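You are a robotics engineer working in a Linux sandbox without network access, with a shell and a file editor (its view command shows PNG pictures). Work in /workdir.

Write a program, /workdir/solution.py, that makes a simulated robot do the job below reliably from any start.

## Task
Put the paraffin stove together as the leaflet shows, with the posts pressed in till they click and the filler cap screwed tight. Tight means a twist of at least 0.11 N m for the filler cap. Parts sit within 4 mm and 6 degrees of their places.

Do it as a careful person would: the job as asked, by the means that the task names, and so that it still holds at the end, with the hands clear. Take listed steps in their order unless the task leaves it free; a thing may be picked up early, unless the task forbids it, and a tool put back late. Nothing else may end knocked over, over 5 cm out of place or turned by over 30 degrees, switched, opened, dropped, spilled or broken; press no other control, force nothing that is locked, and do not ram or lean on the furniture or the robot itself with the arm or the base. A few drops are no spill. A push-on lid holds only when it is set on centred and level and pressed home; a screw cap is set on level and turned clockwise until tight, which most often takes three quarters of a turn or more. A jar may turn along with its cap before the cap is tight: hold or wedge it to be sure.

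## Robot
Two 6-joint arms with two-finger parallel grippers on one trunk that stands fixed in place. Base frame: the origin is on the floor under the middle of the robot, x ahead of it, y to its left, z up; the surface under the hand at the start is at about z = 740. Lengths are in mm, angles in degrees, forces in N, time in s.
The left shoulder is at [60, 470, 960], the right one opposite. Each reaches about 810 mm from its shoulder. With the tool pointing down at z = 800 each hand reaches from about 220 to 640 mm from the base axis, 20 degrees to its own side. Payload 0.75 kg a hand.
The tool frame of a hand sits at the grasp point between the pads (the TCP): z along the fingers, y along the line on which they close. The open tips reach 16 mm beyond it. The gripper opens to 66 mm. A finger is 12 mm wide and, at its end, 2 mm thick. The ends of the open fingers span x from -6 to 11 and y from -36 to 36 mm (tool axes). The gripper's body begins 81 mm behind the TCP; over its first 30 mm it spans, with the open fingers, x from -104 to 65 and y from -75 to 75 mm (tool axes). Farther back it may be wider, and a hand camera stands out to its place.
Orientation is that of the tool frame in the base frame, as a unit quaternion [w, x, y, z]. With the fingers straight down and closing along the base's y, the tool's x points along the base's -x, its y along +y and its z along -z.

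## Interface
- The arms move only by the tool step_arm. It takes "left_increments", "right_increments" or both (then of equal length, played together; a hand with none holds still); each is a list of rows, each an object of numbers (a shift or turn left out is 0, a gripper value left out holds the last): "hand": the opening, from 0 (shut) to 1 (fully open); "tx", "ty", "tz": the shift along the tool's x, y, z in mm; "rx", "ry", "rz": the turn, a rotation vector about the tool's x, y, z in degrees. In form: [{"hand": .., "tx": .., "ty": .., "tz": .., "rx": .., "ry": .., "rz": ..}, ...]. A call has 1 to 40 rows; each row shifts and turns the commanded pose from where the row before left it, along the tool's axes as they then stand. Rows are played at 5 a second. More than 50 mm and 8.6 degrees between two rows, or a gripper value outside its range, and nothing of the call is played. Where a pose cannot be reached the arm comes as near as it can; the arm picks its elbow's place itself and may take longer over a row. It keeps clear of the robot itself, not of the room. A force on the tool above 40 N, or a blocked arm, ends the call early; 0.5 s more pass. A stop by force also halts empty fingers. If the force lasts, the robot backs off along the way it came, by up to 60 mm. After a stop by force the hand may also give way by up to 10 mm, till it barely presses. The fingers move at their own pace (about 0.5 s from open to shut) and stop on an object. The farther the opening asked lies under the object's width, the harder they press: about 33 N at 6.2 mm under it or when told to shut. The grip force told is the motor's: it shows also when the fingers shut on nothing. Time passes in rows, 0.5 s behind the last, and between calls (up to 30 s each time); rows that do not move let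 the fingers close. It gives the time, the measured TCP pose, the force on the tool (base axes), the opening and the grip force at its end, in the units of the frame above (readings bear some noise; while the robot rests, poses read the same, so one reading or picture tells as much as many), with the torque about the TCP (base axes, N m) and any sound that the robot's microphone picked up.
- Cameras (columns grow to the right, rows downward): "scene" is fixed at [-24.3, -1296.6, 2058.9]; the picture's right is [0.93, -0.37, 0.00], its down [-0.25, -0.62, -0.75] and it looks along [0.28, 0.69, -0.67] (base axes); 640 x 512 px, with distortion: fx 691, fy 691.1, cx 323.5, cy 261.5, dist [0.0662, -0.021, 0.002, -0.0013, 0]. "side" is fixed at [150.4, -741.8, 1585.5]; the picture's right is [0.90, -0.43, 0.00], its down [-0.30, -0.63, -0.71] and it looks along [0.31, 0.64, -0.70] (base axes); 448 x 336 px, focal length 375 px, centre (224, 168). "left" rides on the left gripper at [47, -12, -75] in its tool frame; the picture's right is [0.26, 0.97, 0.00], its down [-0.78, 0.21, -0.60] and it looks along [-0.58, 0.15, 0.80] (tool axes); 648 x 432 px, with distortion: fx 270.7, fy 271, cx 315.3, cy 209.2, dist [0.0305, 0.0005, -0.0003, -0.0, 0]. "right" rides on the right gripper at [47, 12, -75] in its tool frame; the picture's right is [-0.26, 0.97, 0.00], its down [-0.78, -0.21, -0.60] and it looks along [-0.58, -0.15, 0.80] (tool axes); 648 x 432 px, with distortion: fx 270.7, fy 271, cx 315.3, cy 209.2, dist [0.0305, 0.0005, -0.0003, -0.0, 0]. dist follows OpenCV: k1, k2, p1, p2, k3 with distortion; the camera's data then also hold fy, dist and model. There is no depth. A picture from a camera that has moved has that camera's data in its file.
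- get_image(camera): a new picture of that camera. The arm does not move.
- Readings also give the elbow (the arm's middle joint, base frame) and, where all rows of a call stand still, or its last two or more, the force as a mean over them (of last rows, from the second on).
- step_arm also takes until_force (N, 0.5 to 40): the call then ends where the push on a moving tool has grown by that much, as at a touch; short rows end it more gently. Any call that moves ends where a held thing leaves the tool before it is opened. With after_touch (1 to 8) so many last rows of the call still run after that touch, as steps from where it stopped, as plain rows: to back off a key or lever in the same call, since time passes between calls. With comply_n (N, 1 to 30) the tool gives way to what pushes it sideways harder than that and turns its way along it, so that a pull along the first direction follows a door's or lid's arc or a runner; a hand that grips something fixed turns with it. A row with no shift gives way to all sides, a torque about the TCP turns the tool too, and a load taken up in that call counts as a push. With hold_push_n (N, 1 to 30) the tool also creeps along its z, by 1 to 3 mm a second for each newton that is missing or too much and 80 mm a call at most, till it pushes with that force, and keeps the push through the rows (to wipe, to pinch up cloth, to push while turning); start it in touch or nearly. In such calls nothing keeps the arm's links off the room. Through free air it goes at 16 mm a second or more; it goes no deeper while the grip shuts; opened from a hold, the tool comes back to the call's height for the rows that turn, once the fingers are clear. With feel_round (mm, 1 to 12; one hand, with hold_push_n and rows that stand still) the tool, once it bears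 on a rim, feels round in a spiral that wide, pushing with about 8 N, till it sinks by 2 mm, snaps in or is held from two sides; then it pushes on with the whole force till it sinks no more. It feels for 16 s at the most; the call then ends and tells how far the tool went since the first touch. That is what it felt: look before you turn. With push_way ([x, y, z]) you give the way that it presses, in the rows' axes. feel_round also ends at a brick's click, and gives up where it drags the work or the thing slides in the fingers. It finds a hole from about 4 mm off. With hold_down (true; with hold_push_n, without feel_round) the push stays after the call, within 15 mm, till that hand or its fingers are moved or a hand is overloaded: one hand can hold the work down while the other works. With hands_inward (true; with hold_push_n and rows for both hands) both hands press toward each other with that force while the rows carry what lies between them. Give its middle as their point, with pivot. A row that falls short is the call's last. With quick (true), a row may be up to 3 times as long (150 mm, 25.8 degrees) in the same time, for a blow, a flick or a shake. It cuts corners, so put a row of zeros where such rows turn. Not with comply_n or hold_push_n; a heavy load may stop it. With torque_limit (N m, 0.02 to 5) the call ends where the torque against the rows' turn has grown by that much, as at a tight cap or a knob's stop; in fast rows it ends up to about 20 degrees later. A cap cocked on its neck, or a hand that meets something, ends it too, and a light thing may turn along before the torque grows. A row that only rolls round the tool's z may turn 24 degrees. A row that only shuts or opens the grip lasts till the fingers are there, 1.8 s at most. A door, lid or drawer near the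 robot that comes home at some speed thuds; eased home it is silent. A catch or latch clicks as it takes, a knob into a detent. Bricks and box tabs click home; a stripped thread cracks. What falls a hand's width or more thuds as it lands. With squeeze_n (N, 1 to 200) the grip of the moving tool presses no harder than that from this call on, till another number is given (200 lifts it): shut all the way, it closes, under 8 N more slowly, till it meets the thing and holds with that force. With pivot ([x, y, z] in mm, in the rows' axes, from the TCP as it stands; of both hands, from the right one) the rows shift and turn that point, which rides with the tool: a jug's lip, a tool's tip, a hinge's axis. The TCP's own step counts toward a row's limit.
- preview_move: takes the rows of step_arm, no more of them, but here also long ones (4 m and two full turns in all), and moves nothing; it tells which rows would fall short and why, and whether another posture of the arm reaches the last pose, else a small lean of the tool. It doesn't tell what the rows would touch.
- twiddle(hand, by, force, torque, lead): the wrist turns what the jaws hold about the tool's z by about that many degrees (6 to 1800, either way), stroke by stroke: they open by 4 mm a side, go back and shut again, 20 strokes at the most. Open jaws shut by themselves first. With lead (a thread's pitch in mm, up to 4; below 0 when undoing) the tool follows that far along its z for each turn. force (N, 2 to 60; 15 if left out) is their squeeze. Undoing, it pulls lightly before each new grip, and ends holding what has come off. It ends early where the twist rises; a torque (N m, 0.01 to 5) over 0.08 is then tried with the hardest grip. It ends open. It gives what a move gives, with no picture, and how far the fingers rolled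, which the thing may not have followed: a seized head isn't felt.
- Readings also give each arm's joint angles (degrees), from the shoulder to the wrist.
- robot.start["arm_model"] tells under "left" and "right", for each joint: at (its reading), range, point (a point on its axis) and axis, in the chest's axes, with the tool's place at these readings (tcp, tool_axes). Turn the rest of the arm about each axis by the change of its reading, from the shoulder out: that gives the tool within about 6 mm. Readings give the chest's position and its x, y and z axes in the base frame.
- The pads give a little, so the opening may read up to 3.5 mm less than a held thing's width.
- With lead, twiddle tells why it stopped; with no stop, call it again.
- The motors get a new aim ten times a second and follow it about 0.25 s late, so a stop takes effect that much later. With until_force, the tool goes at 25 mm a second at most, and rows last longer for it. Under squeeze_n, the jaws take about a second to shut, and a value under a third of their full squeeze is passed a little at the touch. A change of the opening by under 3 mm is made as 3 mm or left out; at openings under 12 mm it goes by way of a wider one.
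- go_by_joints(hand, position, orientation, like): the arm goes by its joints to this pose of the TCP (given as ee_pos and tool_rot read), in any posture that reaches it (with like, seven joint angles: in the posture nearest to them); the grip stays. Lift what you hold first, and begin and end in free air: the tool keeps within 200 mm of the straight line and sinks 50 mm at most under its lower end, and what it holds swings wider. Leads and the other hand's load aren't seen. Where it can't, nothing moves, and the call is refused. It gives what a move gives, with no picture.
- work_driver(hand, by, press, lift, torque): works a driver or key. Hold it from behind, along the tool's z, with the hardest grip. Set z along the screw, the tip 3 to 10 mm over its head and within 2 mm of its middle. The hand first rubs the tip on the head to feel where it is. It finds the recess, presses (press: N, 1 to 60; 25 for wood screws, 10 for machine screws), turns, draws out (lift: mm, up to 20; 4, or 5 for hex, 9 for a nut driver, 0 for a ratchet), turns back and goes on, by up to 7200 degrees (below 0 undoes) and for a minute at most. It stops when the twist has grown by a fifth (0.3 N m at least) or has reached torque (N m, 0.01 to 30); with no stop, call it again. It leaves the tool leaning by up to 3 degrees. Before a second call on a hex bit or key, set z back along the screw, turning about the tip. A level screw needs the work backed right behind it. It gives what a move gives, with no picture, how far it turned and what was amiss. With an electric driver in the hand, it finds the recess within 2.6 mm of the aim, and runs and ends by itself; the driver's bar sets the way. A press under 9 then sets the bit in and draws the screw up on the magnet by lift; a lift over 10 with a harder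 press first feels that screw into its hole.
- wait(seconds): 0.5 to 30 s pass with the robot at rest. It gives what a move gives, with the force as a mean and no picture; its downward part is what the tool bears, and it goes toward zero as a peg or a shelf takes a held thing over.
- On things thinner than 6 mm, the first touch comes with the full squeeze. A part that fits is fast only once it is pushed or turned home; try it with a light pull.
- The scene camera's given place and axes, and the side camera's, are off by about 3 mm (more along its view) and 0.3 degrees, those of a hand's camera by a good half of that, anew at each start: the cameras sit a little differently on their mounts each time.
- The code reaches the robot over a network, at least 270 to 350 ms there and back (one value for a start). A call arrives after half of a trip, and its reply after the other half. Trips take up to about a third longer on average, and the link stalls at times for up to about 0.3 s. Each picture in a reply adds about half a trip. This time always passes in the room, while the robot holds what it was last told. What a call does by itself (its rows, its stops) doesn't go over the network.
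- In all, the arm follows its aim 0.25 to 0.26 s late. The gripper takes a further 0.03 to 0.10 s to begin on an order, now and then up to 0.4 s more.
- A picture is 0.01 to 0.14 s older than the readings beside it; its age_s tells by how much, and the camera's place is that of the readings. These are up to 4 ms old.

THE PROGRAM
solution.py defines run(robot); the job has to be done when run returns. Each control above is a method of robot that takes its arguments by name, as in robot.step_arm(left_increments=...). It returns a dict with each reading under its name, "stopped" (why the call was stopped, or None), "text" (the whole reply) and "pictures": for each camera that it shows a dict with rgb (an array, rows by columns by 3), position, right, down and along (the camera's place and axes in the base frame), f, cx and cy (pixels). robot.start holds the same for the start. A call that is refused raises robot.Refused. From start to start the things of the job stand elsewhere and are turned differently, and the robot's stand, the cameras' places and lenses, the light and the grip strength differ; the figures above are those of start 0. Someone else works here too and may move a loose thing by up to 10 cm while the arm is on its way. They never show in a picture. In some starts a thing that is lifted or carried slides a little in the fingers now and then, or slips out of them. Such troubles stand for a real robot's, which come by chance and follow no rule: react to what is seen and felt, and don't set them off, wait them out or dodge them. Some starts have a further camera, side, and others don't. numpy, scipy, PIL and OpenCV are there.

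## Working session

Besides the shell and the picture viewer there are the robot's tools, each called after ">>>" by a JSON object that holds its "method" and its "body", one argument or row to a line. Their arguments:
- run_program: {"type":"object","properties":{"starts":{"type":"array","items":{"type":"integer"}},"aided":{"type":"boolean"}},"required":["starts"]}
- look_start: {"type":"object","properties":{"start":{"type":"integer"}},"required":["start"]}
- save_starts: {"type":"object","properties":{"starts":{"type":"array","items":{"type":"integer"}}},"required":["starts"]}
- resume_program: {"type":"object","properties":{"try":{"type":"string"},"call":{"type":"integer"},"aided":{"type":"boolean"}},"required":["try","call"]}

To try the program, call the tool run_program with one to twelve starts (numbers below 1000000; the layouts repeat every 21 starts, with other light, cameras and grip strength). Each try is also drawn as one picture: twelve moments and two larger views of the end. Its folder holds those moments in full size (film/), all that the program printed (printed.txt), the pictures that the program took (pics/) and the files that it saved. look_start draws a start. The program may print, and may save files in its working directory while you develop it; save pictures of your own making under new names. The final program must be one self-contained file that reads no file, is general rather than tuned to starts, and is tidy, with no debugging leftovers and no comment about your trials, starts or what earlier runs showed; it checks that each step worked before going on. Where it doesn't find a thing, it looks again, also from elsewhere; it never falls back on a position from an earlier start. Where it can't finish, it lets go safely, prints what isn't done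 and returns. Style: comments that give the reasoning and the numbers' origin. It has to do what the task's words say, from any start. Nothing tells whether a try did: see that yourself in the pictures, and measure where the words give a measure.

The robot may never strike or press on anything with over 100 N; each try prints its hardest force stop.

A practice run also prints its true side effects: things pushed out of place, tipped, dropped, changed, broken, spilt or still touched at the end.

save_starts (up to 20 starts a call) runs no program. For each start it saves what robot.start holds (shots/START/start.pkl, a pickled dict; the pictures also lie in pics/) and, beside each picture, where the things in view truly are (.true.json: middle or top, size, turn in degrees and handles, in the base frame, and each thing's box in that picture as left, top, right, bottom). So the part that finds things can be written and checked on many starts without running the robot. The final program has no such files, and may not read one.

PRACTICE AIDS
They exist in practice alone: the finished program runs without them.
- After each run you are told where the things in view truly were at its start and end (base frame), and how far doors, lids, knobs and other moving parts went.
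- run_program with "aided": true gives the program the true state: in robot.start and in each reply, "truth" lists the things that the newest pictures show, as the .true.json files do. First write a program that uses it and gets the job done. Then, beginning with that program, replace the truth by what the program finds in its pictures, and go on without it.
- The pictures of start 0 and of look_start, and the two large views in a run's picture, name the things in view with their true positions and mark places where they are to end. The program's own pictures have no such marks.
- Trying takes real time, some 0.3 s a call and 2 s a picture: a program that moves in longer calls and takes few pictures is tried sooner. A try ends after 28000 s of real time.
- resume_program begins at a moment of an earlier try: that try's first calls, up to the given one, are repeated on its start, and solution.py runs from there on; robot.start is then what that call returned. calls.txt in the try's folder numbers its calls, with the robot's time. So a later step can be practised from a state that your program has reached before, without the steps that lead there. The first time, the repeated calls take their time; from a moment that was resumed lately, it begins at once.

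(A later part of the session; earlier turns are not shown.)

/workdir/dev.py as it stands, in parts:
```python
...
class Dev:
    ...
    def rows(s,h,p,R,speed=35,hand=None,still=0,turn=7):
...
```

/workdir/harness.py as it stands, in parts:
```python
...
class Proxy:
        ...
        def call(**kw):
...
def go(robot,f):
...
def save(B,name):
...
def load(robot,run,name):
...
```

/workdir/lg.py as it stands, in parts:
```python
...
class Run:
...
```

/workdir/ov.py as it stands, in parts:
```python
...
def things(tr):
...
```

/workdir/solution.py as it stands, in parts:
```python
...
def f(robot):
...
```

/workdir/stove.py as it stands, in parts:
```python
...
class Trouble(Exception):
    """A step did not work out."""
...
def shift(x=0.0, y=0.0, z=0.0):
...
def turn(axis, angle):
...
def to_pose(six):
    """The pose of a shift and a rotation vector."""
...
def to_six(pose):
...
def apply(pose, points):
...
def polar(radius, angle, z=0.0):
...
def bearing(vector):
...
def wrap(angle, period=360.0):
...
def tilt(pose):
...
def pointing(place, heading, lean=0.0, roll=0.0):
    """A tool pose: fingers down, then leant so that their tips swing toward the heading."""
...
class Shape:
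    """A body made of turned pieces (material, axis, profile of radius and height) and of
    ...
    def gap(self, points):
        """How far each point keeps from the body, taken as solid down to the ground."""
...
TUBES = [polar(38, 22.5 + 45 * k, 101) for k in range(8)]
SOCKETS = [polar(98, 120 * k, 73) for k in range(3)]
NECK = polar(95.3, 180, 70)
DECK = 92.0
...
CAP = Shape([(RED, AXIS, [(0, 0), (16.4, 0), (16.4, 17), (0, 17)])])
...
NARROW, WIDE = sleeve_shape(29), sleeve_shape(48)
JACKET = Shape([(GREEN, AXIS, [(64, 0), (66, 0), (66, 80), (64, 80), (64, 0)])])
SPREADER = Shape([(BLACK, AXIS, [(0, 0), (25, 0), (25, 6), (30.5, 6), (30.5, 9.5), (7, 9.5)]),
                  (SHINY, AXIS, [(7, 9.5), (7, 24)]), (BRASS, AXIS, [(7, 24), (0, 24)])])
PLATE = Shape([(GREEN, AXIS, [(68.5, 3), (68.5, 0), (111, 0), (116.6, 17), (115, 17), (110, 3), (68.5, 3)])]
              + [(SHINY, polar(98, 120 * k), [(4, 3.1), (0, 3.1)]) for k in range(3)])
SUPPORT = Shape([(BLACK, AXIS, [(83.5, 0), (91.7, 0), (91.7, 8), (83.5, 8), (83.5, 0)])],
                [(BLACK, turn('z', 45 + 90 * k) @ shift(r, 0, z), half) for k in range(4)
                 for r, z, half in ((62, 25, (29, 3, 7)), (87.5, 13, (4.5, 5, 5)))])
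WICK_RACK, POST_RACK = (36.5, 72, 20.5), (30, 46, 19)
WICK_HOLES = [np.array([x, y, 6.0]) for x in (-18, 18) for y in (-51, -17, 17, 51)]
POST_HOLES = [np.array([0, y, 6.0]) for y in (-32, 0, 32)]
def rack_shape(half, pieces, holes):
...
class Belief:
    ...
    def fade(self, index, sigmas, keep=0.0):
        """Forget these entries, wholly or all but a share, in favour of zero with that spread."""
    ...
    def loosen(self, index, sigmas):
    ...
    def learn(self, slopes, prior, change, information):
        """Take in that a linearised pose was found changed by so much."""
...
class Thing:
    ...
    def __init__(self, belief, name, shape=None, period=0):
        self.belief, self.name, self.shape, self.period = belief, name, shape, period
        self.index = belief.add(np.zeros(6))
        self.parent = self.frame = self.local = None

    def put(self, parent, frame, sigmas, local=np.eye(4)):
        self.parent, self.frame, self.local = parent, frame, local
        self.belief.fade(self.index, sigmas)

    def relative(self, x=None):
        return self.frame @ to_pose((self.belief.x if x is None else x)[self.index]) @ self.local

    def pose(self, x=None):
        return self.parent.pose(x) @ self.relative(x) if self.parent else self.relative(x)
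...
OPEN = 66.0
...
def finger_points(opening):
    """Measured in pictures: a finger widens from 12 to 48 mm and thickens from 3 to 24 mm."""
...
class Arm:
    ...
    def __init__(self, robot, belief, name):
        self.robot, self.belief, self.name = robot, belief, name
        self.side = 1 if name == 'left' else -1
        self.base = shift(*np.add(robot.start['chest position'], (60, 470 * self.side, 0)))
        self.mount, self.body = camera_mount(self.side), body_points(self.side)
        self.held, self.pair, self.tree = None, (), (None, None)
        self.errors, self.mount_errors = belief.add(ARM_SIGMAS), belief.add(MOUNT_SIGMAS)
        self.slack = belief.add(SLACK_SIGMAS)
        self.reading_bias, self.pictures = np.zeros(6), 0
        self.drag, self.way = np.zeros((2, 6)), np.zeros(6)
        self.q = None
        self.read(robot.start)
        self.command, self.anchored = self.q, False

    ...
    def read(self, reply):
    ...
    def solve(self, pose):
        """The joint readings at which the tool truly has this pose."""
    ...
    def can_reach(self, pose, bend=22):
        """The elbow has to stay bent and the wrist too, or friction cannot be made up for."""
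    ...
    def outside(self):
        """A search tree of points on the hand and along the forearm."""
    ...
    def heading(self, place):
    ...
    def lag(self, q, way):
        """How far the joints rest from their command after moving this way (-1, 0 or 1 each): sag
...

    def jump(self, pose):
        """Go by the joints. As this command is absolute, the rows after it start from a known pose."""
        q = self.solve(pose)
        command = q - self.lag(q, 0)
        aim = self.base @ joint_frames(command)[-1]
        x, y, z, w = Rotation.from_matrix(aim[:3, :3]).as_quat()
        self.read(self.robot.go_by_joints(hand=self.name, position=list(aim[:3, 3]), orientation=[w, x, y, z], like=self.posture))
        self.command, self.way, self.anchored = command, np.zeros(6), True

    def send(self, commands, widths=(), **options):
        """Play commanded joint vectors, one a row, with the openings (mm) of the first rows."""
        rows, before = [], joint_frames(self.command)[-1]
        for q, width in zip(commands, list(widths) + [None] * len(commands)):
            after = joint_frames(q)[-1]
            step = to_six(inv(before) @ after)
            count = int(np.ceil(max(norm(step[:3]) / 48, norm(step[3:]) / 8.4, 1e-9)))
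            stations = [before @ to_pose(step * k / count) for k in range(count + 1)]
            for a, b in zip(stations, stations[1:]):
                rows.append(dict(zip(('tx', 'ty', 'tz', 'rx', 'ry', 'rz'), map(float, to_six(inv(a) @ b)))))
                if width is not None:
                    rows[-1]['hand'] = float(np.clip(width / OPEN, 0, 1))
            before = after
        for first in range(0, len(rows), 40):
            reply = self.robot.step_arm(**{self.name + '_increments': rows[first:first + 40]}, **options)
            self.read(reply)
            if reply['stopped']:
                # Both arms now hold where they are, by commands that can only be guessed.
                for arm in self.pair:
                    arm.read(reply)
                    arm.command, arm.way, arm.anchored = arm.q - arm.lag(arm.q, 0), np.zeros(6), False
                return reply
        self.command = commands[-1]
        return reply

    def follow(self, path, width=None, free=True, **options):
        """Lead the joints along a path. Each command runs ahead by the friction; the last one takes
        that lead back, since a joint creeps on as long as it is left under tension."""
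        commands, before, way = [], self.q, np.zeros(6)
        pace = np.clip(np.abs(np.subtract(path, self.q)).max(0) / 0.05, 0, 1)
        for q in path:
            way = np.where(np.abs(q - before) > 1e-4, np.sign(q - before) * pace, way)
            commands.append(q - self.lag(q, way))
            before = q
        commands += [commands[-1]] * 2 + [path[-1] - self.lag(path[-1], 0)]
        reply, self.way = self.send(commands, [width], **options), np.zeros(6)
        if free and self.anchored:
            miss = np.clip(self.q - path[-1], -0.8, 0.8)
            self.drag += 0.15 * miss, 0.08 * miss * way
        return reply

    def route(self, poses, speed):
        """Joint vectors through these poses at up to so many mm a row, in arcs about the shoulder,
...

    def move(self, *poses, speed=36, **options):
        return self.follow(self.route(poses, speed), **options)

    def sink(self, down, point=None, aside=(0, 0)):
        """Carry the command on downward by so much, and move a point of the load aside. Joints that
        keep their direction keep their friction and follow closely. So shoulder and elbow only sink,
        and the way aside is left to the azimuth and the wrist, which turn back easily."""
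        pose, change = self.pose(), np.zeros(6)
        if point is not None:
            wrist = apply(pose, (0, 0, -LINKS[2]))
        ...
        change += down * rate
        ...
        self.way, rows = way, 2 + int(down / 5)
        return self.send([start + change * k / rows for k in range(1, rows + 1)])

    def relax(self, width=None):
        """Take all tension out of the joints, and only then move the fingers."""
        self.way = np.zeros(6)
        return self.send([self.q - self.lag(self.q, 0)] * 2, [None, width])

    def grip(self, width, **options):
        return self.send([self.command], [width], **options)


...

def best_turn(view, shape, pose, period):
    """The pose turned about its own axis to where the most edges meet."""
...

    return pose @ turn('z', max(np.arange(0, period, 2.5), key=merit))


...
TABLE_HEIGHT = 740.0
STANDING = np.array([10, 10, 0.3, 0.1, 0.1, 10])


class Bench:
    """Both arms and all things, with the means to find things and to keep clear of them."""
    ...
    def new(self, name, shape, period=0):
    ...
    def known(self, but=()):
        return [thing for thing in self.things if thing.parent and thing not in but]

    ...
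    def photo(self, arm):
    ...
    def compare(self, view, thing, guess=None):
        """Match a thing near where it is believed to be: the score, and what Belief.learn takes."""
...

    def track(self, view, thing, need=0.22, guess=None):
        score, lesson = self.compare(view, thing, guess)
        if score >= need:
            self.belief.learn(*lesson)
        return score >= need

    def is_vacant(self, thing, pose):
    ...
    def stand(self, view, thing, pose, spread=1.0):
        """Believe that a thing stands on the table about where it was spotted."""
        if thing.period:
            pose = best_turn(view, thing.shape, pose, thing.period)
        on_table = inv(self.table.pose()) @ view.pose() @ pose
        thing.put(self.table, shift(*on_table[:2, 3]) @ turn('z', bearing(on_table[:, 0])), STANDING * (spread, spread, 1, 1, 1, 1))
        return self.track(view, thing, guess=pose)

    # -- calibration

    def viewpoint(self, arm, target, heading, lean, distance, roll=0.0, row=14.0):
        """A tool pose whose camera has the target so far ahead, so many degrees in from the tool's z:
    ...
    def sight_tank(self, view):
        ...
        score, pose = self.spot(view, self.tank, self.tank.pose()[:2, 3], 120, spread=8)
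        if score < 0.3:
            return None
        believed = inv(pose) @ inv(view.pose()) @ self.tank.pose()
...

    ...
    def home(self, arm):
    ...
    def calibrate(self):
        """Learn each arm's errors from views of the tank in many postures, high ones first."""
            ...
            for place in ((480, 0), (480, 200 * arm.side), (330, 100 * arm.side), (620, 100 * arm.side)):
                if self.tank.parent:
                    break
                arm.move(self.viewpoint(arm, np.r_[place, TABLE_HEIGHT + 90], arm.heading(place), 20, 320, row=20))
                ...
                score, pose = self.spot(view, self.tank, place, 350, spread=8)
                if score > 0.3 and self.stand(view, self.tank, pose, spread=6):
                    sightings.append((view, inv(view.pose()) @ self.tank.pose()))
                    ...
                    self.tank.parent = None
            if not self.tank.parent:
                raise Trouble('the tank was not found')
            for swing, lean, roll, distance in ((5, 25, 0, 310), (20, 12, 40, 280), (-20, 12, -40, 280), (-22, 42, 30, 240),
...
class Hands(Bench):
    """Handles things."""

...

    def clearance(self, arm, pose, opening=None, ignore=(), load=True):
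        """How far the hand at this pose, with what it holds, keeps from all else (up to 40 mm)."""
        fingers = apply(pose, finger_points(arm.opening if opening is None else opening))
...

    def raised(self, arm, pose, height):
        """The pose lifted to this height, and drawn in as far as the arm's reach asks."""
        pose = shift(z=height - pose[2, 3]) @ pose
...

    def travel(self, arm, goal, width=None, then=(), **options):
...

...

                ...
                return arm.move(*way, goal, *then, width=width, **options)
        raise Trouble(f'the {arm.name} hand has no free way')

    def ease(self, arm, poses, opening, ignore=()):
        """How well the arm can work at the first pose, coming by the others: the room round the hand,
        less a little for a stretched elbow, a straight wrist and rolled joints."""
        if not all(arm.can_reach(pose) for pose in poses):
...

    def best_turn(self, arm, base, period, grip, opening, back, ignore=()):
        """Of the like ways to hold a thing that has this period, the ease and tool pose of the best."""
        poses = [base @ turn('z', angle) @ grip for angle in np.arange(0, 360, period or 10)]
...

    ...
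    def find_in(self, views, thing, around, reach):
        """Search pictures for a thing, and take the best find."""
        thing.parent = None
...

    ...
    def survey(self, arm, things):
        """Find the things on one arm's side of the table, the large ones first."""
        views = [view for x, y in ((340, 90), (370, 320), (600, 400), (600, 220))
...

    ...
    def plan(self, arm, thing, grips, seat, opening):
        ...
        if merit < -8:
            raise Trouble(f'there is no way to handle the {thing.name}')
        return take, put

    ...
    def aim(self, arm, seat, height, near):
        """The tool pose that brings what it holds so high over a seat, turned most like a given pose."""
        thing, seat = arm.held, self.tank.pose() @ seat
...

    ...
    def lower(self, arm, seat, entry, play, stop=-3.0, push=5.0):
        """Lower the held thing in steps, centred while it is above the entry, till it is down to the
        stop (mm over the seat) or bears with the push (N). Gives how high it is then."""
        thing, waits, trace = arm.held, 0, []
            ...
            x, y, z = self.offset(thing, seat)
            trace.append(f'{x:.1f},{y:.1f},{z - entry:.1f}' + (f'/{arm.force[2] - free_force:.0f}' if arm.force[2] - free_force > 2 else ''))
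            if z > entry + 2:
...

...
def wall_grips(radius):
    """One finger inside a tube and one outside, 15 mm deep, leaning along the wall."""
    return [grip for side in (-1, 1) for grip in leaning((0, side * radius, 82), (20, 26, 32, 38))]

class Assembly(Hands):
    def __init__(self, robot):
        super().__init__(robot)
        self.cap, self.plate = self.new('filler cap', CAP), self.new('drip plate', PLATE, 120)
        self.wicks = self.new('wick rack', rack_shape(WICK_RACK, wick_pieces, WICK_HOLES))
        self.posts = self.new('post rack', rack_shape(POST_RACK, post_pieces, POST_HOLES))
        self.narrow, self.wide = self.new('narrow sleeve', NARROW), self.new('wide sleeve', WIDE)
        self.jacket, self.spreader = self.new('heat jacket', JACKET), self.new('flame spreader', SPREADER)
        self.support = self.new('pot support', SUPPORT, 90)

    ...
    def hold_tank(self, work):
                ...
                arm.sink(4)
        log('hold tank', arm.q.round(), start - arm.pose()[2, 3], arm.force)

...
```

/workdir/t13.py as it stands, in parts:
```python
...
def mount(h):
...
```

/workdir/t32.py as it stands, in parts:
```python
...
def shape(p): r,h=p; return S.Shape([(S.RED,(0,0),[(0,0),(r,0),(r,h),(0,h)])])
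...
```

```bash
cd /workdir && python3 - <<'E'
from lg import *
for run in ('019','023','013_start0','013_start4','013_start9'):
    R=Run(run); print(run,' '.join(f"{f['name'][:4]}:{f['change']@S.inv(f['prior'])@f['change']:.0f}" for f in R.fits if f['score']>0.28))
E
```

```text
019 tank:4 tank:3 tank:3 tank:1 tank:1 tank:2 tank:1 tank:10 tank:3 tank:1 tank:0 tank:0 tank:0 tank:0 tank:0 tank:0 tank:1 tank:1 tank:1 tank:0 tank:0 tank:0 tank:0 tank:1 tank:0 tank:0 pot :2 pot :2 heat:2 heat:4 heat:1 heat:7 wide:0 wide:1 wide:2 wide:2 flam:0 flam:0 narr:0 drip:0 drip:4 drip:2 drip:1 wick:0 wick:1 wick:3 wick:3 post:3 post:1 post:1 post:2 fill:0 fill:1 tank:1 fill:1 tank:1 fill:2 wick:1 wick:1 tank:2 wick:4 tank:1 wick:0 tank:0 wick:1 wick:19 wick:1 tank:0 wick:2 tank:1 wick:1 tank:0 wick:0 wick:1 wick:1 tank:0 wick:1 tank:0 wick:7 tank:3 wick:0 wick:1 wick:1 tank:0 wick:2 tank:1 wick:3 tank:0 wick:0 wick:1 wick:1 tank:0 wick:3 tank:1 wick:2 tank:0 wick:0 wick:3 wick:2 tank:0 wick:2 tank:1 wick:2 tank:0 wick:0 wick:0 wick:2 tank:0 wick:1 tank:0 wick:1 tank:0 wick:0 wick:2 wick:1 tank:0 wick:2 tank:0 wick:4 tank:0 wick:0
023 narr:3 tank:1 tank:0 tank:0 tank:1 wide:1 tank:1 wide:5 tank:0 wide:2 tank:11 wide:2 tank:0 wide:2 tank:0 wide:4 heat:4
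013_start0 tank:4 tank:3 tank:3 tank:2 tank:1 tank:2 tank:1 tank:9 tank:3 tank:1 tank:0 tank:0 tank:0 tank:0 tank:0 tank:1 tank:1 tank:1 tank:1 tank:0 tank:0 tank:0 tank:0 tank:0 tank:0 tank:0 supp:2 supp:2 jack:0 jack:2 jack:6 jack:8 wide:0 wide:0 wide:2 wide:2 spre:0 spre:0 narr:0 narr:0 plat:0 plat:4 plat:1 plat:0 wick:0 post:0 post:23 post:2 cap:0
013_start4 tank:1 tank:0 tank:0 tank:0 tank:1 tank:0 tank:0 tank:3 tank:0 tank:1 tank:1 tank:1 tank:0 tank:0 tank:0 tank:0 tank:0 tank:0 tank:0 tank:0 tank:0 tank:1 tank:0 tank:0 tank:0 tank:0 supp:0 supp:5 jack:1 jack:2 jack:1 jack:7 wide:0 wide:1 wide:1 wide:2 spre:0 spre:0 narr:0 narr:0 narr:3 plat:0 plat:2 plat:1 plat:0 wick:0 post:0 post:3 post:3 post:1 cap:0
013_start9 tank:0 tank:0 tank:0 tank:0 tank:1 tank:0 tank:3 tank:2 tank:1 tank:3 tank:2 tank:0 tank:0 tank:0 tank:0 tank:0 tank:0 tank:0 tank:0 tank:1 tank:1 tank:1 tank:0 tank:0 supp:1 supp:3 jack:0 jack:2 jack:7 jack:8 wide:0 wide:4 wide:2 wide:3 spre:0 spre:0 narr:0 plat:0 plat:2 plat:1 plat:0 wick:1 wick:0 wick:1 wick:1 post:0 post:3 post:2 post:20 cap:0
```

```bash
cd /workdir && python3 - <<'E'
def sub(f,a,b):
    s=open(f).read(); assert s.count(a)==1,(f,a,s.count(a)); open(f,'w').write(s.replace(a,b))
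f='src/c_belief.py'
sub(f,"""        self.parent = self.frame = self.local = None

    def put(self, parent, frame, sigmas, local=np.eye(4)):
        self.parent, self.frame, self.local = parent, frame, local
        self.belief.fade(self.index, sigmas)
""","""        self.parent = self.frame = self.local = None
        self.lost = True

    def put(self, parent, frame, sigmas, local=np.eye(4)):
        self.parent, self.frame, self.local, self.lost = parent, frame, local, False
        self.belief.fade(self.index, sigmas)

    def is_known(self):
        return not self.lost and (not isinstance(self.parent, Thing) or self.parent.is_known())
""")
open(f,'a').write('''

class Seat(NamedTuple):
    """A place for a part, which rides with the thing that it is on."""
    parent: Thing
    frame: np.ndarray

    def pose(self):
        return self.parent.pose() @ self.frame
''')
f='src/d_arm.py'
sub(f,"""        self.held, self.pair, self.tree = None, (), (None, None)
""","""        self.held, self.least_opening, self.pair, self.tree = None, 0.0, (), (None, None)
""")
sub(f,"""        self.read(self.robot.go_by_joints(hand=self.name, position=list(aim[:3, 3]), orientation=[w, x, y, z], like=self.posture))
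        self.command, self.way, self.anchored = command, np.zeros(6), True
""","""        self.command, self.way, self.anchored = command, np.zeros(6), True
        self.call(self.robot.go_by_joints, hand=self.name, position=list(aim[:3, 3]), orientation=[w, x, y, z], like=self.posture)
""")
sub(f,"""            reply = self.robot.step_arm(**{self.name + '_increments': rows[first:first + 40]}, **options)
            self.read(reply)
            if reply['stopped']:
                # Both arms now hold where they are, by commands that can only be guessed.
                for arm in self.pair:
                    arm.read(reply)
                    arm.command, arm.way, arm.anchored = arm.q - arm.lag(arm.q, 0), np.zeros(6), False
                return reply
        self.command = commands[-1]
        return reply
""","""            self.call(self.robot.step_arm, **{self.name + '_increments': rows[first:first + 40]}, **options)
        self.command = commands[-1]
""")
sub(f,"""    def jump(self, pose):
""","""    def call(self, control, **arguments):
        try:
            reply = control(**arguments)
        except self.robot.Refused as refusal:
            self.anchored = False
            raise Trouble(f'a move of the {self.name} arm was refused: {refusal}')
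        self.read(reply)
        if reply['stopped'] or (self.held and self.opening < self.least_opening):
            # Both arms now hold where they are, by commands that can only be guessed.
            for arm in self.pair:
                arm.read(reply)
                arm.command, arm.way, arm.anchored = arm.q - arm.lag(arm.q, 0), np.zeros(6), False
            raise Trouble(reply['stopped'] or f'the {self.held.name} slipped out')

    def jump(self, pose):
""")
sub(f,"""        reply, self.way = self.send(commands, [width], **options), np.zeros(6)
        if free and self.anchored:
            miss = np.clip(self.q - path[-1], -0.8, 0.8)
            self.drag += 0.15 * miss, 0.08 * miss * way
        return reply
""","""        self.way = np.zeros(6)
        self.send(commands, [width])
        miss = np.clip(self.q - path[-1], -0.8, 0.8)
        self.drag += 0.15 * miss, 0.08 * miss * way
""")
sub(f,"def follow(self, path, width=None, free=True, **options):","def follow(self, path, width=None):")
sub(f,"""    def move(self, *poses, speed=36, **options):
        return self.follow(self.route(poses, speed), **options)
""","""    def move(self, *poses, speed=36, width=None):
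        self.follow(self.route(poses, speed), width)

    def settle(self, pose, within):
        \"\"\"If the last move missed its pose, aim once more, past it by half of the miss.\"\"\"
        miss = self.pose()[:3, 3] - pose[:3, 3]
        if norm(miss) > within:
            self.move(shift(*-miss / 2) @ pose)
""")
sub(f,"        return self.send([start + change","        self.send([start + change")
sub(f,"        return self.send([self.q - self.lag","        self.send([self.q - self.lag")
sub(f,"        return self.send([self.command], [width], **options)","        self.send([self.command], [width], **options)")
f='src/e_vision.py'
sub(f,"def best_turn(view, shape, pose, period):","def best_turn(view, shape, pose, angles):")
sub(f,"max(np.arange(0, period, 2.5), key=merit)","max(angles, key=merit)")
f='src/f_bench.py'
sub(f,"""STANDING = np.array([10, 10, 0.3, 0.1, 0.1, 10])
""","""STANDING = np.array([10, 10, 0.3, 0.1, 0.1, 10])
# True matches score 0.25 to 0.6, false ones mostly under 0.1.
SEEN, FOUND = 0.16, 0.2
""")
sub(f,"if thing.parent and thing not in but]","if thing.is_known() and thing not in but]")
sub(f,"""    def track(self, view, thing, need=0.22, guess=None):
        score, lesson = self.compare(view, thing, guess)
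        if score >= need:
            self.belief.learn(*lesson)
        return score >= need
""","""    def track(self, view, thing, guess=None):
        \"\"\"Learn from a picture, if it shows the thing within 4.5 sigmas of the belief.\"\"\"
        score, (slopes, prior, change, information) = self.compare(view, thing, guess)
        if score < SEEN or change @ inv(prior) @ change > 4.5 ** 2:
            return False
        self.belief.learn(slopes, prior, change, information)
        return True

    def sight(self, views, thing, nudge):
        \"\"\"Whether a thing shows where it is believed to be, or else within a nudge (sigmas) of there.\"\"\"
        for share in (0.15, 1):
            self.belief.loosen(thing.index, np.multiply(nudge, share))
            if any([self.track(view, thing) for view in views]):
                return True
        return False
""")
sub(f,"""        if thing.period:
            pose = best_turn(view, thing.shape, pose, thing.period)
""","""        if thing.period and thing.parent:
            # Of its like turns, a thing that was pushed aside has the one nearest to its last.
            last = bearing((inv(view.pose() @ pose) @ thing.pose())[:, 0])
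            pose = best_turn(view, thing.shape, pose, last + np.arange(-60, 60, 2.5))
        elif thing.period:
            pose = best_turn(view, thing.shape, pose, np.arange(0, thing.period, 2.5))
""")
sub(f,"""        return self.track(view, thing, guess=pose)

    # -- calibration""","""        thing.lost = not self.track(view, thing, guess=pose)
        return not thing.lost

    # -- calibration""")
sub(f,"        if score < 0.3:\n            return None","        if score < FOUND:\n            return None")
sub(f,"                if self.tank.parent:\n                    break","                if not self.tank.lost:\n                    break")
sub(f,"if score > 0.3 and self.stand(","if score > FOUND and self.stand(")
sub(f,"            if not self.tank.parent:\n","            if self.tank.lost:\n")
E
cat > src/g_hands.py <<'E'
# ---------------------------------------------------------------- finding, planning, taking and setting down

log = print  # dev
BACK = 55.0
# How far (sigmas) a thing may sit off the planned grip or slide in it, may have been nudged on the
# table, and may move as it is let go.
HELD = np.array([2.0, 0.7, 2.0, 1.5, 3.0, 1.5])
SLID = np.array([6, 0.5, 6, 2, 8, 2])
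NUDGED = np.array([6, 6, 0, 0, 0, 3])
DROPPED = np.array([5, 5, 8, 4, 4, 4])


class Part(NamedTuple):
    """How to handle a part. Heights are those of its foot over its seat."""
    grips: list      # tool poses in the part's frame
    opening: float   # of the fingers on the way in
    width: float     # between the shut fingers
    squeeze: float
    release: float   # opening to let go
    hover: float     # high enough to come in from the side
    entry: float     # where it begins to be guided
    play: float      # how far off it may be there
    watch: float     # from how far the other hand looks on; 0 if it need not
    stop: float = -3.0
    push: float = 5.0


class Hands(Bench):
    """Handles things."""

    # -- keeping clear

    def clearance(self, arm, pose, opening=None, ignore=(), load=True):
        """How far the hand at this pose, with what it holds, keeps from all else (up to 40 mm)."""
        fingers = apply(pose, finger_points(arm.opening if opening is None else opening))
        rest = apply(pose, arm.body)
        if arm.held and load:
            rest = np.vstack([rest, apply(pose @ arm.held.relative(), arm.held.shape.points())])
        points = np.vstack([fingers, rest])
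        least = min(40.0, points[:, 2].min() - self.table.pose()[2, 3])
        for thing in self.known([arm.held]):
            local = apply(inv(thing.pose()), rest if thing in ignore else points)
            near = (norm(local[:, :2], axis=1) < thing.shape.radius + least) & (local[:, 2] < thing.shape.top + least)
            if near.any():
                least = min(least, thing.shape.gap(local[near]).min())
        if self.other(arm) in ignore:
            return least
        # The other hand's points lie farther apart, hence the allowance.
        return min(least, self.other(arm).outside().query(points, distance_upper_bound=70)[0].min() - 20)

    def raised(self, arm, pose, height):
        """The pose lifted to this height, and drawn in as far as the arm's reach asks."""
        pose = shift(z=height - pose[2, 3]) @ pose
        back = shift(*polar(-10, arm.heading(pose[:3, 3])))
        for _ in range(15):
            if arm.solve(pose)[2] < 22:
                pose = back @ pose
        return pose

    def free_way(self, arm, goal, opening, margin):
        """Poses that lead to the goal, straight or else over everything. The way has to keep the margin,
        except near its ends, where there may be less room."""
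        start = arm.pose()
        ends = [(pose[:3, 3], self.clearance(arm, pose, opening)) for pose in (start, goal)]

        def is_clear(pose):
            need = min([margin] + [room - 3 + margin * norm(pose[:3, 3] - place) / 80 for place, room in ends])
            return self.clearance(arm, pose, opening) >= need

        heights = np.arange(max(start[2, 3], goal[2, 3]), 1200, 30)
        ways = [[goal]] + [[self.raised(arm, start, height), self.raised(arm, goal, height), goal] for height in heights]
        return next((way for way in ways if all(is_clear(arm.pose(q=q)) for q in arm.route(way, 25))), None)

    def travel(self, arm, goal, width=None, first=True):
        """Go to a pose. If there is no way, the other hand makes room."""
        if not arm.anchored:
            arm.jump(arm.pose())
        opening = max(arm.opening, width or 0)
        way = self.free_way(arm, goal, opening, 20)
        if not way and first:
            log('making room for', arm.name)
            self.travel(self.other(arm), self.home(self.other(arm)), first=False)
            way = self.free_way(arm, goal, opening, 20)
        way = way or self.free_way(arm, goal, opening, 6)
        if not way:
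            raise Trouble(f'the {arm.name} hand has no free way')
        arm.move(*way, width=width)

    def ease(self, arm, poses, opening, ignore=()):
        """How well the arm can work at the first pose, coming by the others: the room round the hand,
        less a little for a stretched elbow, a straight wrist and rolled joints."""
        if not all(arm.can_reach(pose) for pose in poses):
            return -np.inf
        q = arm.solve(poses[0])
        strain = 0.15 * max(0, 45 - q[2]) + 0.2 * max(0, 28 - q[4]) + 0.04 * abs(q[3]) + 0.02 * abs(q[5])
        return min(12, *(self.clearance(arm, pose, opening, ignore, load=False) for pose in poses)) - strain

    def best_beside(self, arm, options, opening, taken, ignore=()):
        """Of several (cost, pose), the best pose that keeps away from the points that the other hand takes."""
        taken, hand = cKDTree(taken), np.vstack([arm.body, finger_points(opening)])

        def merit(option):
            cost, pose = option
            room = taken.query(apply(pose, hand))[0].min() - 50
            return min(self.ease(arm, [pose], opening, (self.other(arm), *ignore)), room) - cost

        return max(options, key=merit)[1]

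    def watch(self, arm, thing, part, seat, put):
        """Put a hand where its camera has a good view of the other hand setting a part down."""
        target = apply(seat.pose(), (0, 0, part.entry + 20))
        busy = np.vstack([apply(put, np.vstack([self.other(arm).body, finger_points(part.opening)])),
                          apply(seat.pose(), thing.shape.points())])
        taken = np.vstack([busy + (0, 0, z) for z in np.linspace(max(part.stop, 0), part.hover + 20, 4)])
        options = [(0.03 * more + 0.02 * abs(swing), self.viewpoint(arm, target, arm.heading(target) + swing, lean, part.watch + more, row=20))
                   for more in (0, 30, 60, 100) for lean in (50, 42, 34, 26) for swing in (0, -12, 12, -24, 24)]
        here = arm.pose()
        seen = apply(inv(here), target) - arm.mount[:3, 3]
        if norm(seen) < part.watch + 100 and seen @ turn('y', -20)[:3, 2] > 0.95 * norm(seen):
            options.append((0.03 * (norm(seen) - part.watch) - 4, here))
        pose = self.best_beside(arm, options, OPEN, taken)
        if pose is not here:
            self.travel(arm, pose, width=OPEN)

    # -- finding

    def find_in(self, views, thing, around, reach):
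        """Search pictures for a thing, and take the best find."""
        score, pose, view = max((self.spot(view, thing, around, reach) + (view,) for view in views), key=lambda entry: entry[0])
        if score > FOUND and self.stand(view, thing, pose):
            for other in views:
                if other is not view:
                    self.track(other, thing)
        return thing.is_known()

    def overview(self, arm, place, swing=0):
        target = np.r_[place[:2], TABLE_HEIGHT]
        poses = (self.viewpoint(arm, target, arm.heading(target) + swing, lean, 370, row=24) for lean in range(0, 50, 5))
        pose = next(filter(arm.can_reach, poses), None)
        if pose is None:
            return []
        self.travel(arm, pose, width=OPEN)
        return [self.photo(arm)]

    def survey(self, arm, things):
        """Find the things on one arm's side of the table, the large ones first."""
        views = [view for x, y in ((340, 90), (370, 320), (600, 400), (600, 220))
                 for view in self.overview(arm, (x, y * arm.side))]
        for thing in sorted(things, key=lambda thing: -thing.shape.radius):
            self.find_in(views, thing, (480, 250 * arm.side), 420)

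    def find(self, thing):
        """Search for a lost thing: from several sides where it was last, then over the whole table."""
        places = [(x, y) for x in (330, 470, 610) for y in (-400, -240, -80, 80, 240, 400)]
        if thing.parent:
            last = thing.pose()[:2, 3]
            places = [last] * 3 + sorted(places, key=lambda place: norm(place - last))
        for index, place in enumerate(places):
            arm = self.left if place[1] > 0 else self.right
            arm = self.other(arm) if arm.held else arm
            views = self.overview(arm, place, (0, 25, -25)[index % 3])
            if views and self.find_in(views, thing, place, 220):
                return
        raise Trouble(f'the {thing.name} was not found')

    def lose(self, thing):
        thing.put(self.table, inv(self.table.pose()) @ thing.pose(), np.zeros(6))
        thing.lost = True

    def confirm(self, views, thing, nudge):
        if not self.sight(views, thing, nudge):
            self.lose(thing)
            raise Trouble(f'the {thing.name} is not where it should be')

    # -- taking and setting down

    def best_turn(self, arm, base, period, grip, opening, back, ignore=()):
        """Of the like ways to hold a thing that has this period, the ease and tool pose of the best."""
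        poses = [base @ turn('z', angle) @ grip for angle in np.arange(0, 360, period or 10)]
        return max(((self.ease(arm, [pose, shift(z=40) @ pose, pose @ shift(z=-back)], opening, ignore), pose) for pose in poses),
                   key=lambda entry: entry[0])

    def plan(self, arm, thing, part, seat):
        """The arm and grip that suit both ends best, with the tool's poses for taking and setting down."""
        for arm in (arm, self.other(arm)):
            options, ignore, rise = [], [thing, self.other(arm)], shift(z=max(part.stop, 0))
            for grip in part.grips:
                first, take = self.best_turn(arm, thing.pose(), thing.period, grip, part.opening, BACK, ignore)
                second, put = self.best_turn(arm, rise @ seat.pose(), thing.period, grip, part.release, 0, ignore)
                options.append((min(first, second) + 0.2 * (first + second), take, inv(rise) @ put))
            merit, take, put = max(options, key=lambda option: option[0])
            log('plan', thing.name, arm.name, round(merit, 1), 180 - tilt(take).round(), arm.solve(take).round(), arm.solve(put).round())
            if merit > -8:
                return arm, take, put
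        raise Trouble(f'there is no way to handle the {thing.name}')

    def take(self, arm, thing, part, grip):
        """Look at a thing from just behind, close in on it, and lift it if the fingers find its width."""
        self.travel(arm, thing.pose() @ grip @ shift(z=-BACK), width=part.opening)
        views = [self.photo(arm)]
        if thing.parent is self.table:
            self.confirm(views, thing, NUDGED)
        else:
            self.confirm(views, thing.parent, NUDGED)
            self.confirm(views, thing, DROPPED / 3)
        pose = thing.pose() @ grip
        arm.move(pose, speed=24)
        arm.settle(pose, 2.5)
        arm.grip(0, squeeze_n=part.squeeze)
        log('grasp', to_six(inv(pose) @ arm.pose())[:3], 'opening', arm.opening, self.scores(2))
        if not max(part.width - 4, 0.5) < arm.opening < part.width + 3:
            arm.relax(part.opening)
            arm.move(pose @ shift(z=-BACK))
            raise Trouble(f'the fingers missed the {thing.name}')
        # The fingers centre the thing between them and line it up with their faces.
        local = inv(arm.pose()) @ thing.pose()
        thing.put(arm, np.eye(4), HELD, inv(to_pose(to_six(local @ grip) * (0, 1, 0, 1, 0, 1))) @ local)
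        arm.held, arm.least_opening = thing, max(arm.opening - 3, 0.4 * arm.opening)
        arm.move(shift(z=50) @ arm.pose(), speed=14)

    def aim(self, arm, seat, height, near):
        """The tool pose that brings what it holds so high over a seat, turned most like a given pose."""
        thing = arm.held
        yaw = bearing((inv(seat.pose()) @ near @ thing.relative())[:, 0])
        yaw -= wrap(yaw, thing.period) if thing.period else 0
        return seat.pose() @ turn('z', yaw) @ shift(z=height) @ inv(thing.relative())

    def offset(self, thing, seat):
        return (inv(seat.pose()) @ thing.pose())[:3, 3]

    def look(self, arm, part):
        """Pictures of the work, in which the tank has to be where it was."""
        views = [self.photo(eye) for eye in ([self.other(arm), arm] if part.watch else [arm])]
        self.confirm(views, self.tank, NUDGED / 2)
        return views

    def measure(self, arm, part):
        seen = self.sight(self.look(arm, part), arm.held, SLID)
        log('held', arm.held.name, self.belief.x[arm.held.index], self.scores(4), to_six(self.tank.pose())[[0, 1, 5]])
        if not seen:
            raise Trouble(f'the {arm.held.name} does not show in the fingers')

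    def lower(self, arm, part, seat):
        """Lower the held thing in steps, centred while it is above the entry, till it is down to the
        stop or bears with the push (N). Gives how high it is then."""
        thing, waits = arm.held, 0
        trace = []  # dev
        arm.move(self.aim(arm, seat, part.entry + 13, arm.pose()), speed=10)
        arm.sink(4)
        free_force = arm.force[2]
        for _ in range(40):
            x, y, z = self.offset(thing, seat)
            trace.append(f'{x:.1f},{y:.1f},{z - part.entry:.1f}' + (f'/{arm.force[2] - free_force:.0f}' if arm.force[2] - free_force > 2 else '') + arm.heard.replace('None', ''))  # dev
            if z > part.entry + 2:
                free_force += 0.5 * np.clip(arm.force[2] - free_force, -2, 1)
            if z < part.stop + 1.5 or arm.force[2] - free_force > part.push or 'click' in arm.heard:
                break
            down = 3 if z > part.entry - 4 else np.clip(z - max(part.stop, 0), 3, 20)
            if np.hypot(x, y) > part.play and part.entry < z < part.entry + 5 and waits < 4:
                down, waits = 0.7, waits + 1
            arm.sink(down, thing.pose()[:3, 3], seat.pose()[:2, :2] @ (x, y) * (-0.7 if z > part.entry - 1 else 0))
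        log('  lower', ' '.join(trace), 'z', round(z, 1), 'tilt', tilt(thing.pose()).round(1), arm.force)
        return z

    def set_down(self, arm, part, seat, put):
        self.travel(arm, self.aim(arm, seat, part.hover, put))
        if part.watch:
            self.watch(self.other(arm), arm.held, part, seat, put)
        self.measure(arm, part)
        if part.hover > part.entry + 40:
            arm.move(self.aim(arm, seat, part.hover, put))
            arm.move(self.aim(arm, seat, 36, put), speed=12)
            self.measure(arm, part)
        if self.lower(arm, part, seat) > max(part.stop, 0) + 3.5:
            arm.move(self.aim(arm, seat, part.hover, put), speed=12)
            raise Trouble(f'the {arm.held.name} did not go in')

    def let_go(self, arm, part, seat):
        """Open and withdraw upward. What was let go above its seat is expected to slide down."""
        thing, arm.held = arm.held, None
        arm.relax(part.release)
        yaw = bearing((inv(seat.pose()) @ thing.pose())[:, 0])
        thing.put(seat.parent, seat.frame @ turn('z', yaw), (0.7, 0.7, 1, 0.5, 0.5, 1))
        arm.move(shift(z=45) @ arm.pose(), speed=16)

    def verify(self, arm, thing, part, seat):
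        """The task allows 4 mm and 6 degrees; measuring takes about a quarter of that."""
        self.confirm(self.look(arm, part), thing, DROPPED)
        pose = inv(seat.pose()) @ thing.pose()
        log('check', thing.name, to_six(pose), self.scores(4))
        if norm(pose[:3, 3]) > 3 or tilt(pose) > 4.5 or (thing.period and abs(wrap(bearing(pose[:, 0]), thing.period)) > 4.5):
            raise Trouble(f'the {thing.name} is not seated')

    def fit(self, arm, thing, part, seat):
        """Bring a part to its seat, from wherever an earlier attempt has left it."""
        for lost in (self.tank, thing.parent, thing):
            if lost in self.things and lost.lost:
                self.find(lost)
        if thing.parent in (self.left, self.right):
            arm = thing.parent
            put = self.best_turn(arm, shift(z=max(part.stop, 0)) @ seat.pose(), thing.period, inv(thing.relative()),
                                 part.release, 0, [self.other(arm)])[1]
        else:
            arm, take, put = self.plan(arm, thing, part, seat)
            if part.watch:
                self.watch(self.other(arm), thing, part, seat, put)
            self.take(arm, thing, part, inv(thing.pose()) @ take)
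        self.set_down(arm, part, seat, put)
        self.let_go(arm, part, seat)
        self.verify(arm, thing, part, seat)

    def recover(self):
        """After a stop: see what is still in the hands, and lift them clear."""
        for arm in (self.left, self.right):
            if not arm.anchored:
                arm.read(self.robot.wait(seconds=1))
                if arm.held and arm.opening < arm.least_opening:
                    self.lose(arm.held)
                    arm.held = None
                arm.jump(arm.pose())
                arm.move(self.raised(arm, arm.pose(), arm.pose()[2, 3] + 30), speed=14)

    def persist(self, action, *arguments, attempts=6):
        for attempt in range(attempts):
            try:
                if attempt:
                    self.recover()
                return action(*arguments)
            except Trouble as trouble:
                if attempt + 1 == attempts:
                    raise
                print(f'Trying again, as {trouble}.')
E
cat > src/h_steps.py <<'E'
# ---------------------------------------------------------------- the job

def leaning(place, leans):
    return [pointing(place, 0, lean) for lean in leans]


def wall_grips(radius):
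    """One finger inside a tube and one outside, 15 mm deep, leaning along the wall."""
    return [grip for side in (-1, 1) for grip in leaning((0, side * radius, 82), (20, 26, 32, 38))]


def rim_grips():
    return [turn('z', angle) @ pointing((-116.3, 0, 20.7), 0, 18, roll) for angle in range(0, 120, 15) for roll in (-90, 90)]


def prong_grips():
    return [turn('z', 45) @ pointing((-45, 0, 30), 0, lean) for lean in (15, 25, 35)]


CAP_PART = Part([pointing((0, 0, 20), 0)], opening=50, width=32.8, squeeze=15, release=42, hover=22, entry=6, play=0.8, watch=0)
WICK_PART = Part(leaning((0, 0, 98), (32, 38, 44, 50)), opening=24, width=8, squeeze=20, release=18,
                 hover=112, entry=95, play=0.9, watch=220, stop=34)
NARROW_PART = Part(leaning((0, 0, 70), (26, 32, 38, 44)), opening=OPEN, width=57, squeeze=20, release=OPEN,
                   hover=48, entry=6, play=1.5, watch=230)
WIDE_PART = Part(wall_grips(47), opening=22, width=3, squeeze=30, release=12, hover=100, entry=9, play=1.0, watch=230)
JACKET_PART = WIDE_PART._replace(grips=wall_grips(65), entry=7, play=1.2)
SPREADER_PART = Part(leaning((-4, 0, 28.5), (28, 34, 40)), opening=34, width=14, squeeze=20, release=26,
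                     hover=24, entry=6, play=1.2, watch=230)
POST_PART = Part(leaning((0, 0, 118), (26, 32, 38, 44)), opening=26, width=10, squeeze=40, release=20,
                 hover=40, entry=17, play=0.8, watch=230, stop=-8, push=30)
PLATE_PART = Part(rim_grips(), opening=16, width=2.5, squeeze=40, release=12, hover=35, entry=14, play=1.2, watch=290)
SUPPORT_PART = Part(prong_grips(), opening=26, width=6, squeeze=40, release=18, hover=35, entry=14, play=1.5, watch=280)
POST_FOOT = 56.0


class Assembly(Hands):

    def __init__(self, robot):
        super().__init__(robot)
        self.cap, self.plate = self.new('filler cap', CAP), self.new('drip plate', PLATE, 120)
        self.wicks = self.new('wick rack', rack_shape(WICK_RACK, wick_pieces, WICK_HOLES), 180)
        self.posts = self.new('post rack', rack_shape(POST_RACK, post_pieces, POST_HOLES), 180)
        self.narrow, self.wide = self.new('narrow sleeve', NARROW), self.new('wide sleeve', WIDE)
        self.jacket, self.spreader = self.new('heat jacket', JACKET), self.new('flame spreader', SPREADER)
        self.support = self.new('pot support', SUPPORT, 90)

    def scores(self, count):  # dev
        return [round(float(x['score']), 2) for x in self.robot.fits[-count:]]  # dev

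    def look_round(self):
        self.calibrate()
        self.survey(self.right, [self.narrow, self.wide, self.jacket, self.spreader, self.support])
        self.travel(self.right, self.home(self.right))
        self.survey(self.left, [self.cap, self.wicks, self.posts, self.plate])

    def place(self, arm, thing, part, x=0.0, y=0.0, z=0.0):
        self.persist(self.fit, arm, thing, part, Seat(self.tank, shift(x, y, z)))

    def hold_tank(self, arm, work):
        """Press the shut fingers on the tank's shoulder, across from the neck, so that it cannot turn."""
        spots = (apply(self.tank.pose(), polar(100, angle * arm.side, 55)) for angle in (40, 55, 70, 85))
        options = [(0, pointing(spot, arm.heading(spot) + swing, lean) @ shift(z=-16.5))
                   for spot in spots for swing in (-30, -15, 0, 15, 30) for lean in (20, 30, 40)]
        hand = np.vstack([self.other(arm).body, finger_points(42)])
        taken = np.vstack([apply(shift(z=z) @ work @ turn('z', roll), hand) for z in (0, 50) for roll in (-20, 20)])
        self.travel(arm, shift(z=25) @ self.best_beside(arm, options, 0, taken, [self.tank]), width=0)
        start = arm.pose()[2, 3]  # dev
        arm.sink(12)
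        free_force = arm.force[2]
        for _ in range(12):
            if arm.force[2] - free_force > 13:
                log('hold tank', arm.q.round(), start - arm.pose()[2, 3], arm.force)
                return
            arm.sink(5)
        raise Trouble('the tank could not be held')

    def tighten_cap(self):
        """Turn in strokes of 40 degrees, which is all the room that the burner leaves the fingers."""
        arm, holder, seat = self.left, self.right, Seat(self.tank, shift(*NECK[:2], 57.3))
        grip, stroke = pointing((0, 0, 23), 0, 0, -20), np.array([0, 0, 0, 0, 0, 40])
        if self.tank.lost:
            self.find(self.tank)
        self.travel(arm, shift(z=40) @ seat.pose() @ grip, width=CAP_PART.release)
        self.hold_tank(holder, seat.pose() @ grip @ turn('z', 20))
        self.look(arm, CAP_PART)
        arm.move(seat.pose() @ grip, speed=14)
        arm.settle(seat.pose() @ grip, 1.5)
        start, squeeze, twists, tight = arm.command, 12, [], 0
        while tight < 2 and len(twists) < 36:
            arm.send([arm.command, start, start, start + stroke], [CAP_PART.release, None, 0], squeeze_n=squeeze)
            twists.append(arm.torque[2])
            twist = twists[-1] - np.median(twists[:7])
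            log(len(twists), twists[-1], round(twist, 2), arm.opening, (inv(seat.pose()) @ arm.pose())[:3, 3], holder.force)
            tight += twist > 0.15
            squeeze += 2 * (0.07 < twist < 0.15)
        arm.relax(CAP_PART.release)
        arm.move(shift(z=45) @ arm.pose(), speed=16)
        holder.move(shift(z=40) @ holder.pose(), speed=16)
        self.cap.put(self.tank, seat.frame, (0.5, 0.5, 3, 0.5, 0.5, 0))
        self.verify(arm, self.cap, CAP_PART, seat)

    def screw_on_cap(self):
        self.place(self.left, self.cap, CAP_PART, *NECK[:2], 64)
        self.persist(self.tighten_cap, attempts=3)

    def draw_rod(self, rack, half, pieces, holes, name):
        """Single out the rod nearest to the left arm."""
        if rack.lost:
            self.find(rack)
        holes.sort(key=lambda hole: norm(apply(rack.pose(), hole) - self.left.base[:3, 3]))
        rod = self.new(name, Shape(pieces()))
        rod.put(rack, shift(*holes.pop(0)), (0.3, 0.3, 0.3, 0.7, 0.7, 0))
        rack.shape = rack_shape(half, pieces, holes)
        return rod

    def put_in_wicks(self):
        holes = list(WICK_HOLES)
        for tube in TUBES:
            self.place(self.left, self.draw_rod(self.wicks, WICK_RACK, wick_pieces, holes, 'wick'), WICK_PART, *tube[:2], 6)

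    def put_on_burner(self):
        self.place(self.right, self.narrow, NARROW_PART, z=DECK)
        self.place(self.right, self.wide, WIDE_PART, z=DECK)
        self.place(self.right, self.jacket, JACKET_PART, z=DECK)
        self.place(self.right, self.spreader, SPREADER_PART, z=DECK + 74)

    def press_in_posts(self):
        holes = list(POST_HOLES)
        for socket in SOCKETS:
            self.place(self.left, self.draw_rod(self.posts, POST_RACK, post_pieces, holes, 'post'), POST_PART, *socket[:2], POST_FOOT)
E
cat > build.py <<'E'
import glob,re
s='\n\n'.join(open(f).read().rstrip('\n')+'\n' for f in sorted(glob.glob('/workdir/src/*.py')))
open('/workdir/stove.py','w').write(s)
t=''.join(l for l in s.splitlines(True) if not l.rstrip().endswith('# dev') and not l.lstrip().startswith('log('))
t=re.sub(r'\n\n\n(    +)',r'\n\n\1',t)
open('/workdir/final.py','w').write(t)
E
cat >> harness.py <<'E'
def resume(robot,run,name):
    B=load(robot,run,name); L,R=B.left,B.right
    if not hasattr(B.tank,'lost'):
        for t in B.things+[B.table]: t.lost=t.parent is None and t is not B.table
        B.wicks.period=B.posts.period=180
        L.pair=R.pair=L,R
        for a in (L,R): a.read(robot.start); a.anchored=False; a.least_opening=0
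    return B
E
python3 build.py; cat > solution.py <<'E'
import sys; sys.path.insert(0,'/workdir')
from harness import *
from stove import *
def f(robot):
    B=resume(robot,'019_start0','wicks')
    B.put_on_burner(); save(B,'burner')
def run(robot): go(robot,f)
E
```

```text
(no output)
```

>>> {"method": "resume_program", "body": {
  "try": "019_start0",
  "call": 325,
  "aided": true
}}

```text
start 0: the program ran to its end; ended at 863 s after 102 calls; force stops 0; side effects: none; picture: runs/027_start0/film.png
truly, at the start (base frame, mm): stove tank middle [494.0, 38.0, 790.0], turned -94.0 degrees; wick middle [569.0, 321.0, 803.0], turned -96.0 degrees; wick middle [565.0, 287.0, 803.0], turned -96.0 degrees; wick middle [562.0, 253.0, 803.0], turned -96.0 degrees; wick middle [559.0, 219.0, 803.0], turned -96.0 degrees; wick middle [604.0, 317.0, 803.0], turned -96.0 degrees; wick middle [601.0, 283.0, 803.0], turned -96.0 degrees; wick middle [598.0, 249.0, 803.0], turned -96.0 degrees; wick middle [594.0, 216.0, 803.0], turned -96.0 degrees; narrow sleeve middle [385.0, -161.0, 780.0], turned -94.0 degrees; wide sleeve middle [548.0, -320.0, 780.0], turned -76.0 degrees; heat jacket middle [544.0, -176.0, 780.0], turned -90.0 degrees; flame spreader middle [292.0, -81.0, 752.0], turned -85.0 degrees; drip plate middle [366.0, 308.0, 748.0], turned -89.0 degrees; pot support middle [359.0, -334.0, 756.0], turned -92.0 degrees; post middle [622.0, 465.0, 814.0], turned -95.0 degrees
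truly, at the end (base frame, mm): stove tank middle [494.0, 39.0, 790.0], turned -94.0 degrees; wick middle [528.0, 22.0, 803.0], turned -94.0 degrees; narrow sleeve middle [494.0, 40.0, 872.0], turned 53.0 degrees; wide sleeve middle [495.0, 41.0, 872.0], turned 68.0 degrees; heat jacket middle [495.0, 40.0, 872.0], turned -97.0 degrees; flame spreader middle [495.0, 41.0, 916.0], turned 32.0 degrees; drip plate middle [366.0, 308.0, 748.0], turned -89.0 degrees; pot support middle [359.0, -334.0, 756.0], turned -92.0 degrees; post middle [622.0, 465.0, 814.0], turned -95.0 degrees; post middle [620.0, 433.0, 814.0], turned -95.0 degrees; post middle [617.0, 401.0, 814.0], turned -95.0 degrees; filler cap middle [399.0, 45.0, 805.0], turned -2.0 degrees; wick block middle [575.0, 265.0, 760.0], turned -91.0 degrees
plan narrow sleeve right 12.3 38.0 [ 50.  66.  47. -16. 102. 153.] [49. 57. 46. -1. 41.  5.]
grasp [-0.39  0.67  0.8 ] opening 56.6 [0.37]
held narrow sleeve [-0.43  0.51 -1.21 -0.33  0.03  0.29] [0.3, 0.31, 0.35, 0.38] [500.44  38.48  -3.75]
held narrow sleeve [-0.45  0.52 -1.23 -0.3  -0.01  0.3 ] [0.3, 0.35, 0.28, 0.4] [500.35  38.45  -3.8 ]
  lower -1.3,-1.8,6.8 -0.5,-0.4,2.0 -0.5,-0.3,0.7 -0.2,-0.3,-2.0 0.3,0.5,-4.2 1.0,1.4,-3.9/4 2.4,2.0,-3.8/7 z 2.2 tilt 0.5 [-0.8 -1.8  8.3]
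check narrow sleeve [  0.1    0.19   0.54  -0.08  -0.14 150.29] [0.3, 0.4, 0.22, 0.5]
plan wide sleeve right 6.0 38.0 [ 30.  62.  52. -26.  94. 136.] [44. 56. 45.  3. 42. -2.]
grasp [-0.13  1.3   0.19] opening 2.0 [0.5, 0.4]
held wide sleeve [-1.79 -0.27 -0.09  0.21  0.07  0.52] [0.3, 0.0, 0.14, 0.42] [500.46  38.03  -3.88]
held wide sleeve [-1.94 -0.26  0.05  0.27 -0.12  0.52] [0.31, 0.31, 0.27, 0.45] [500.37  38.15  -3.87]
  lower 0.6,-0.6,7.9 -0.6,-0.4,4.0 -0.3,-0.1,2.2 -0.1,0.6,-0.6 -0.6,-0.3,-3.5 0.1,0.1,-5.6 0.3,0.3,-7.3/3 1.4,1.2,-7.4/7 z 1.6 tilt 0.3 [ 0.5 -0.4  7.5]
check wide sleeve [  0.71   1.61   0.73  -0.21   0.24 149.53] [0.33, 0.32, 0.3, 0.43]
plan heat jacket right 4.6 38.0 [ 18.  52.  73.  44.  30. -64.] [42. 56. 45.  5. 42. -5.]
grasp [ 0.73 -0.23 -1.16] opening 1.5 [0.43, 0.37]
held heat jacket [-2.65  1.18  0.3   0.93 -0.32  0.42] [0.35, 0.0, 0.2, 0.32] [500.5   38.64  -3.82]
held heat jacket [-2.78  1.14  0.01  0.62 -0.47  0.65] [0.33, 0.28, 0.23, 0.13] [500.59  38.5   -3.87]
  lower -0.8,0.5,7.6 -0.5,-0.7,3.6 0.1,-0.3,2.0 1.2,0.4,0.1/2 -0.5,-0.5,-2.7 -0.9,0.7,-4.8 0.1,1.5,-5.3 1.4,1.3,-5.9/9 z 1.1 tilt 0.5 [-1.5 -2.   7.7]
check heat jacket [ 1.57  0.36  0.28  0.04 -0.   -0.5 ] [0.27, 0.31, 0.25, 0.46]
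plan flame spreader right 7.6 40.0 [ 69.  69.  50. -23.  94. 145.] [49. 53. 47. -2. 41.  6.]
making room for right
grasp [ 0.51  1.85 -1.56] opening 12.9 [0.46, 0.35]
held flame spreader [-1.31 -0.01 -0.35  0.15  1.03 -0.12] [0.3, 0.0, 0.11, 0.27] [500.74  38.67  -3.9 ]
  lower -1.0,1.0,8.1 0.0,0.3,5.6 -0.5,-0.8,0.5 0.3,0.6,0.3 0.0,-0.1,-3.9 -0.0,0.4,-5.2 0.6,1.0,-5.8/4 1.0,1.9,-5.9/8 z 0.1 tilt 0.8 [ 1.2 -0.4  8.4]
check flame spreader [  0.83   1.41  -0.39   0.23   0.32 120.18] [0.29, 0.0, 0.29, 0.27]
== saved burner at call 427 t=862.0
real 245s cpu 12s calls 103
```

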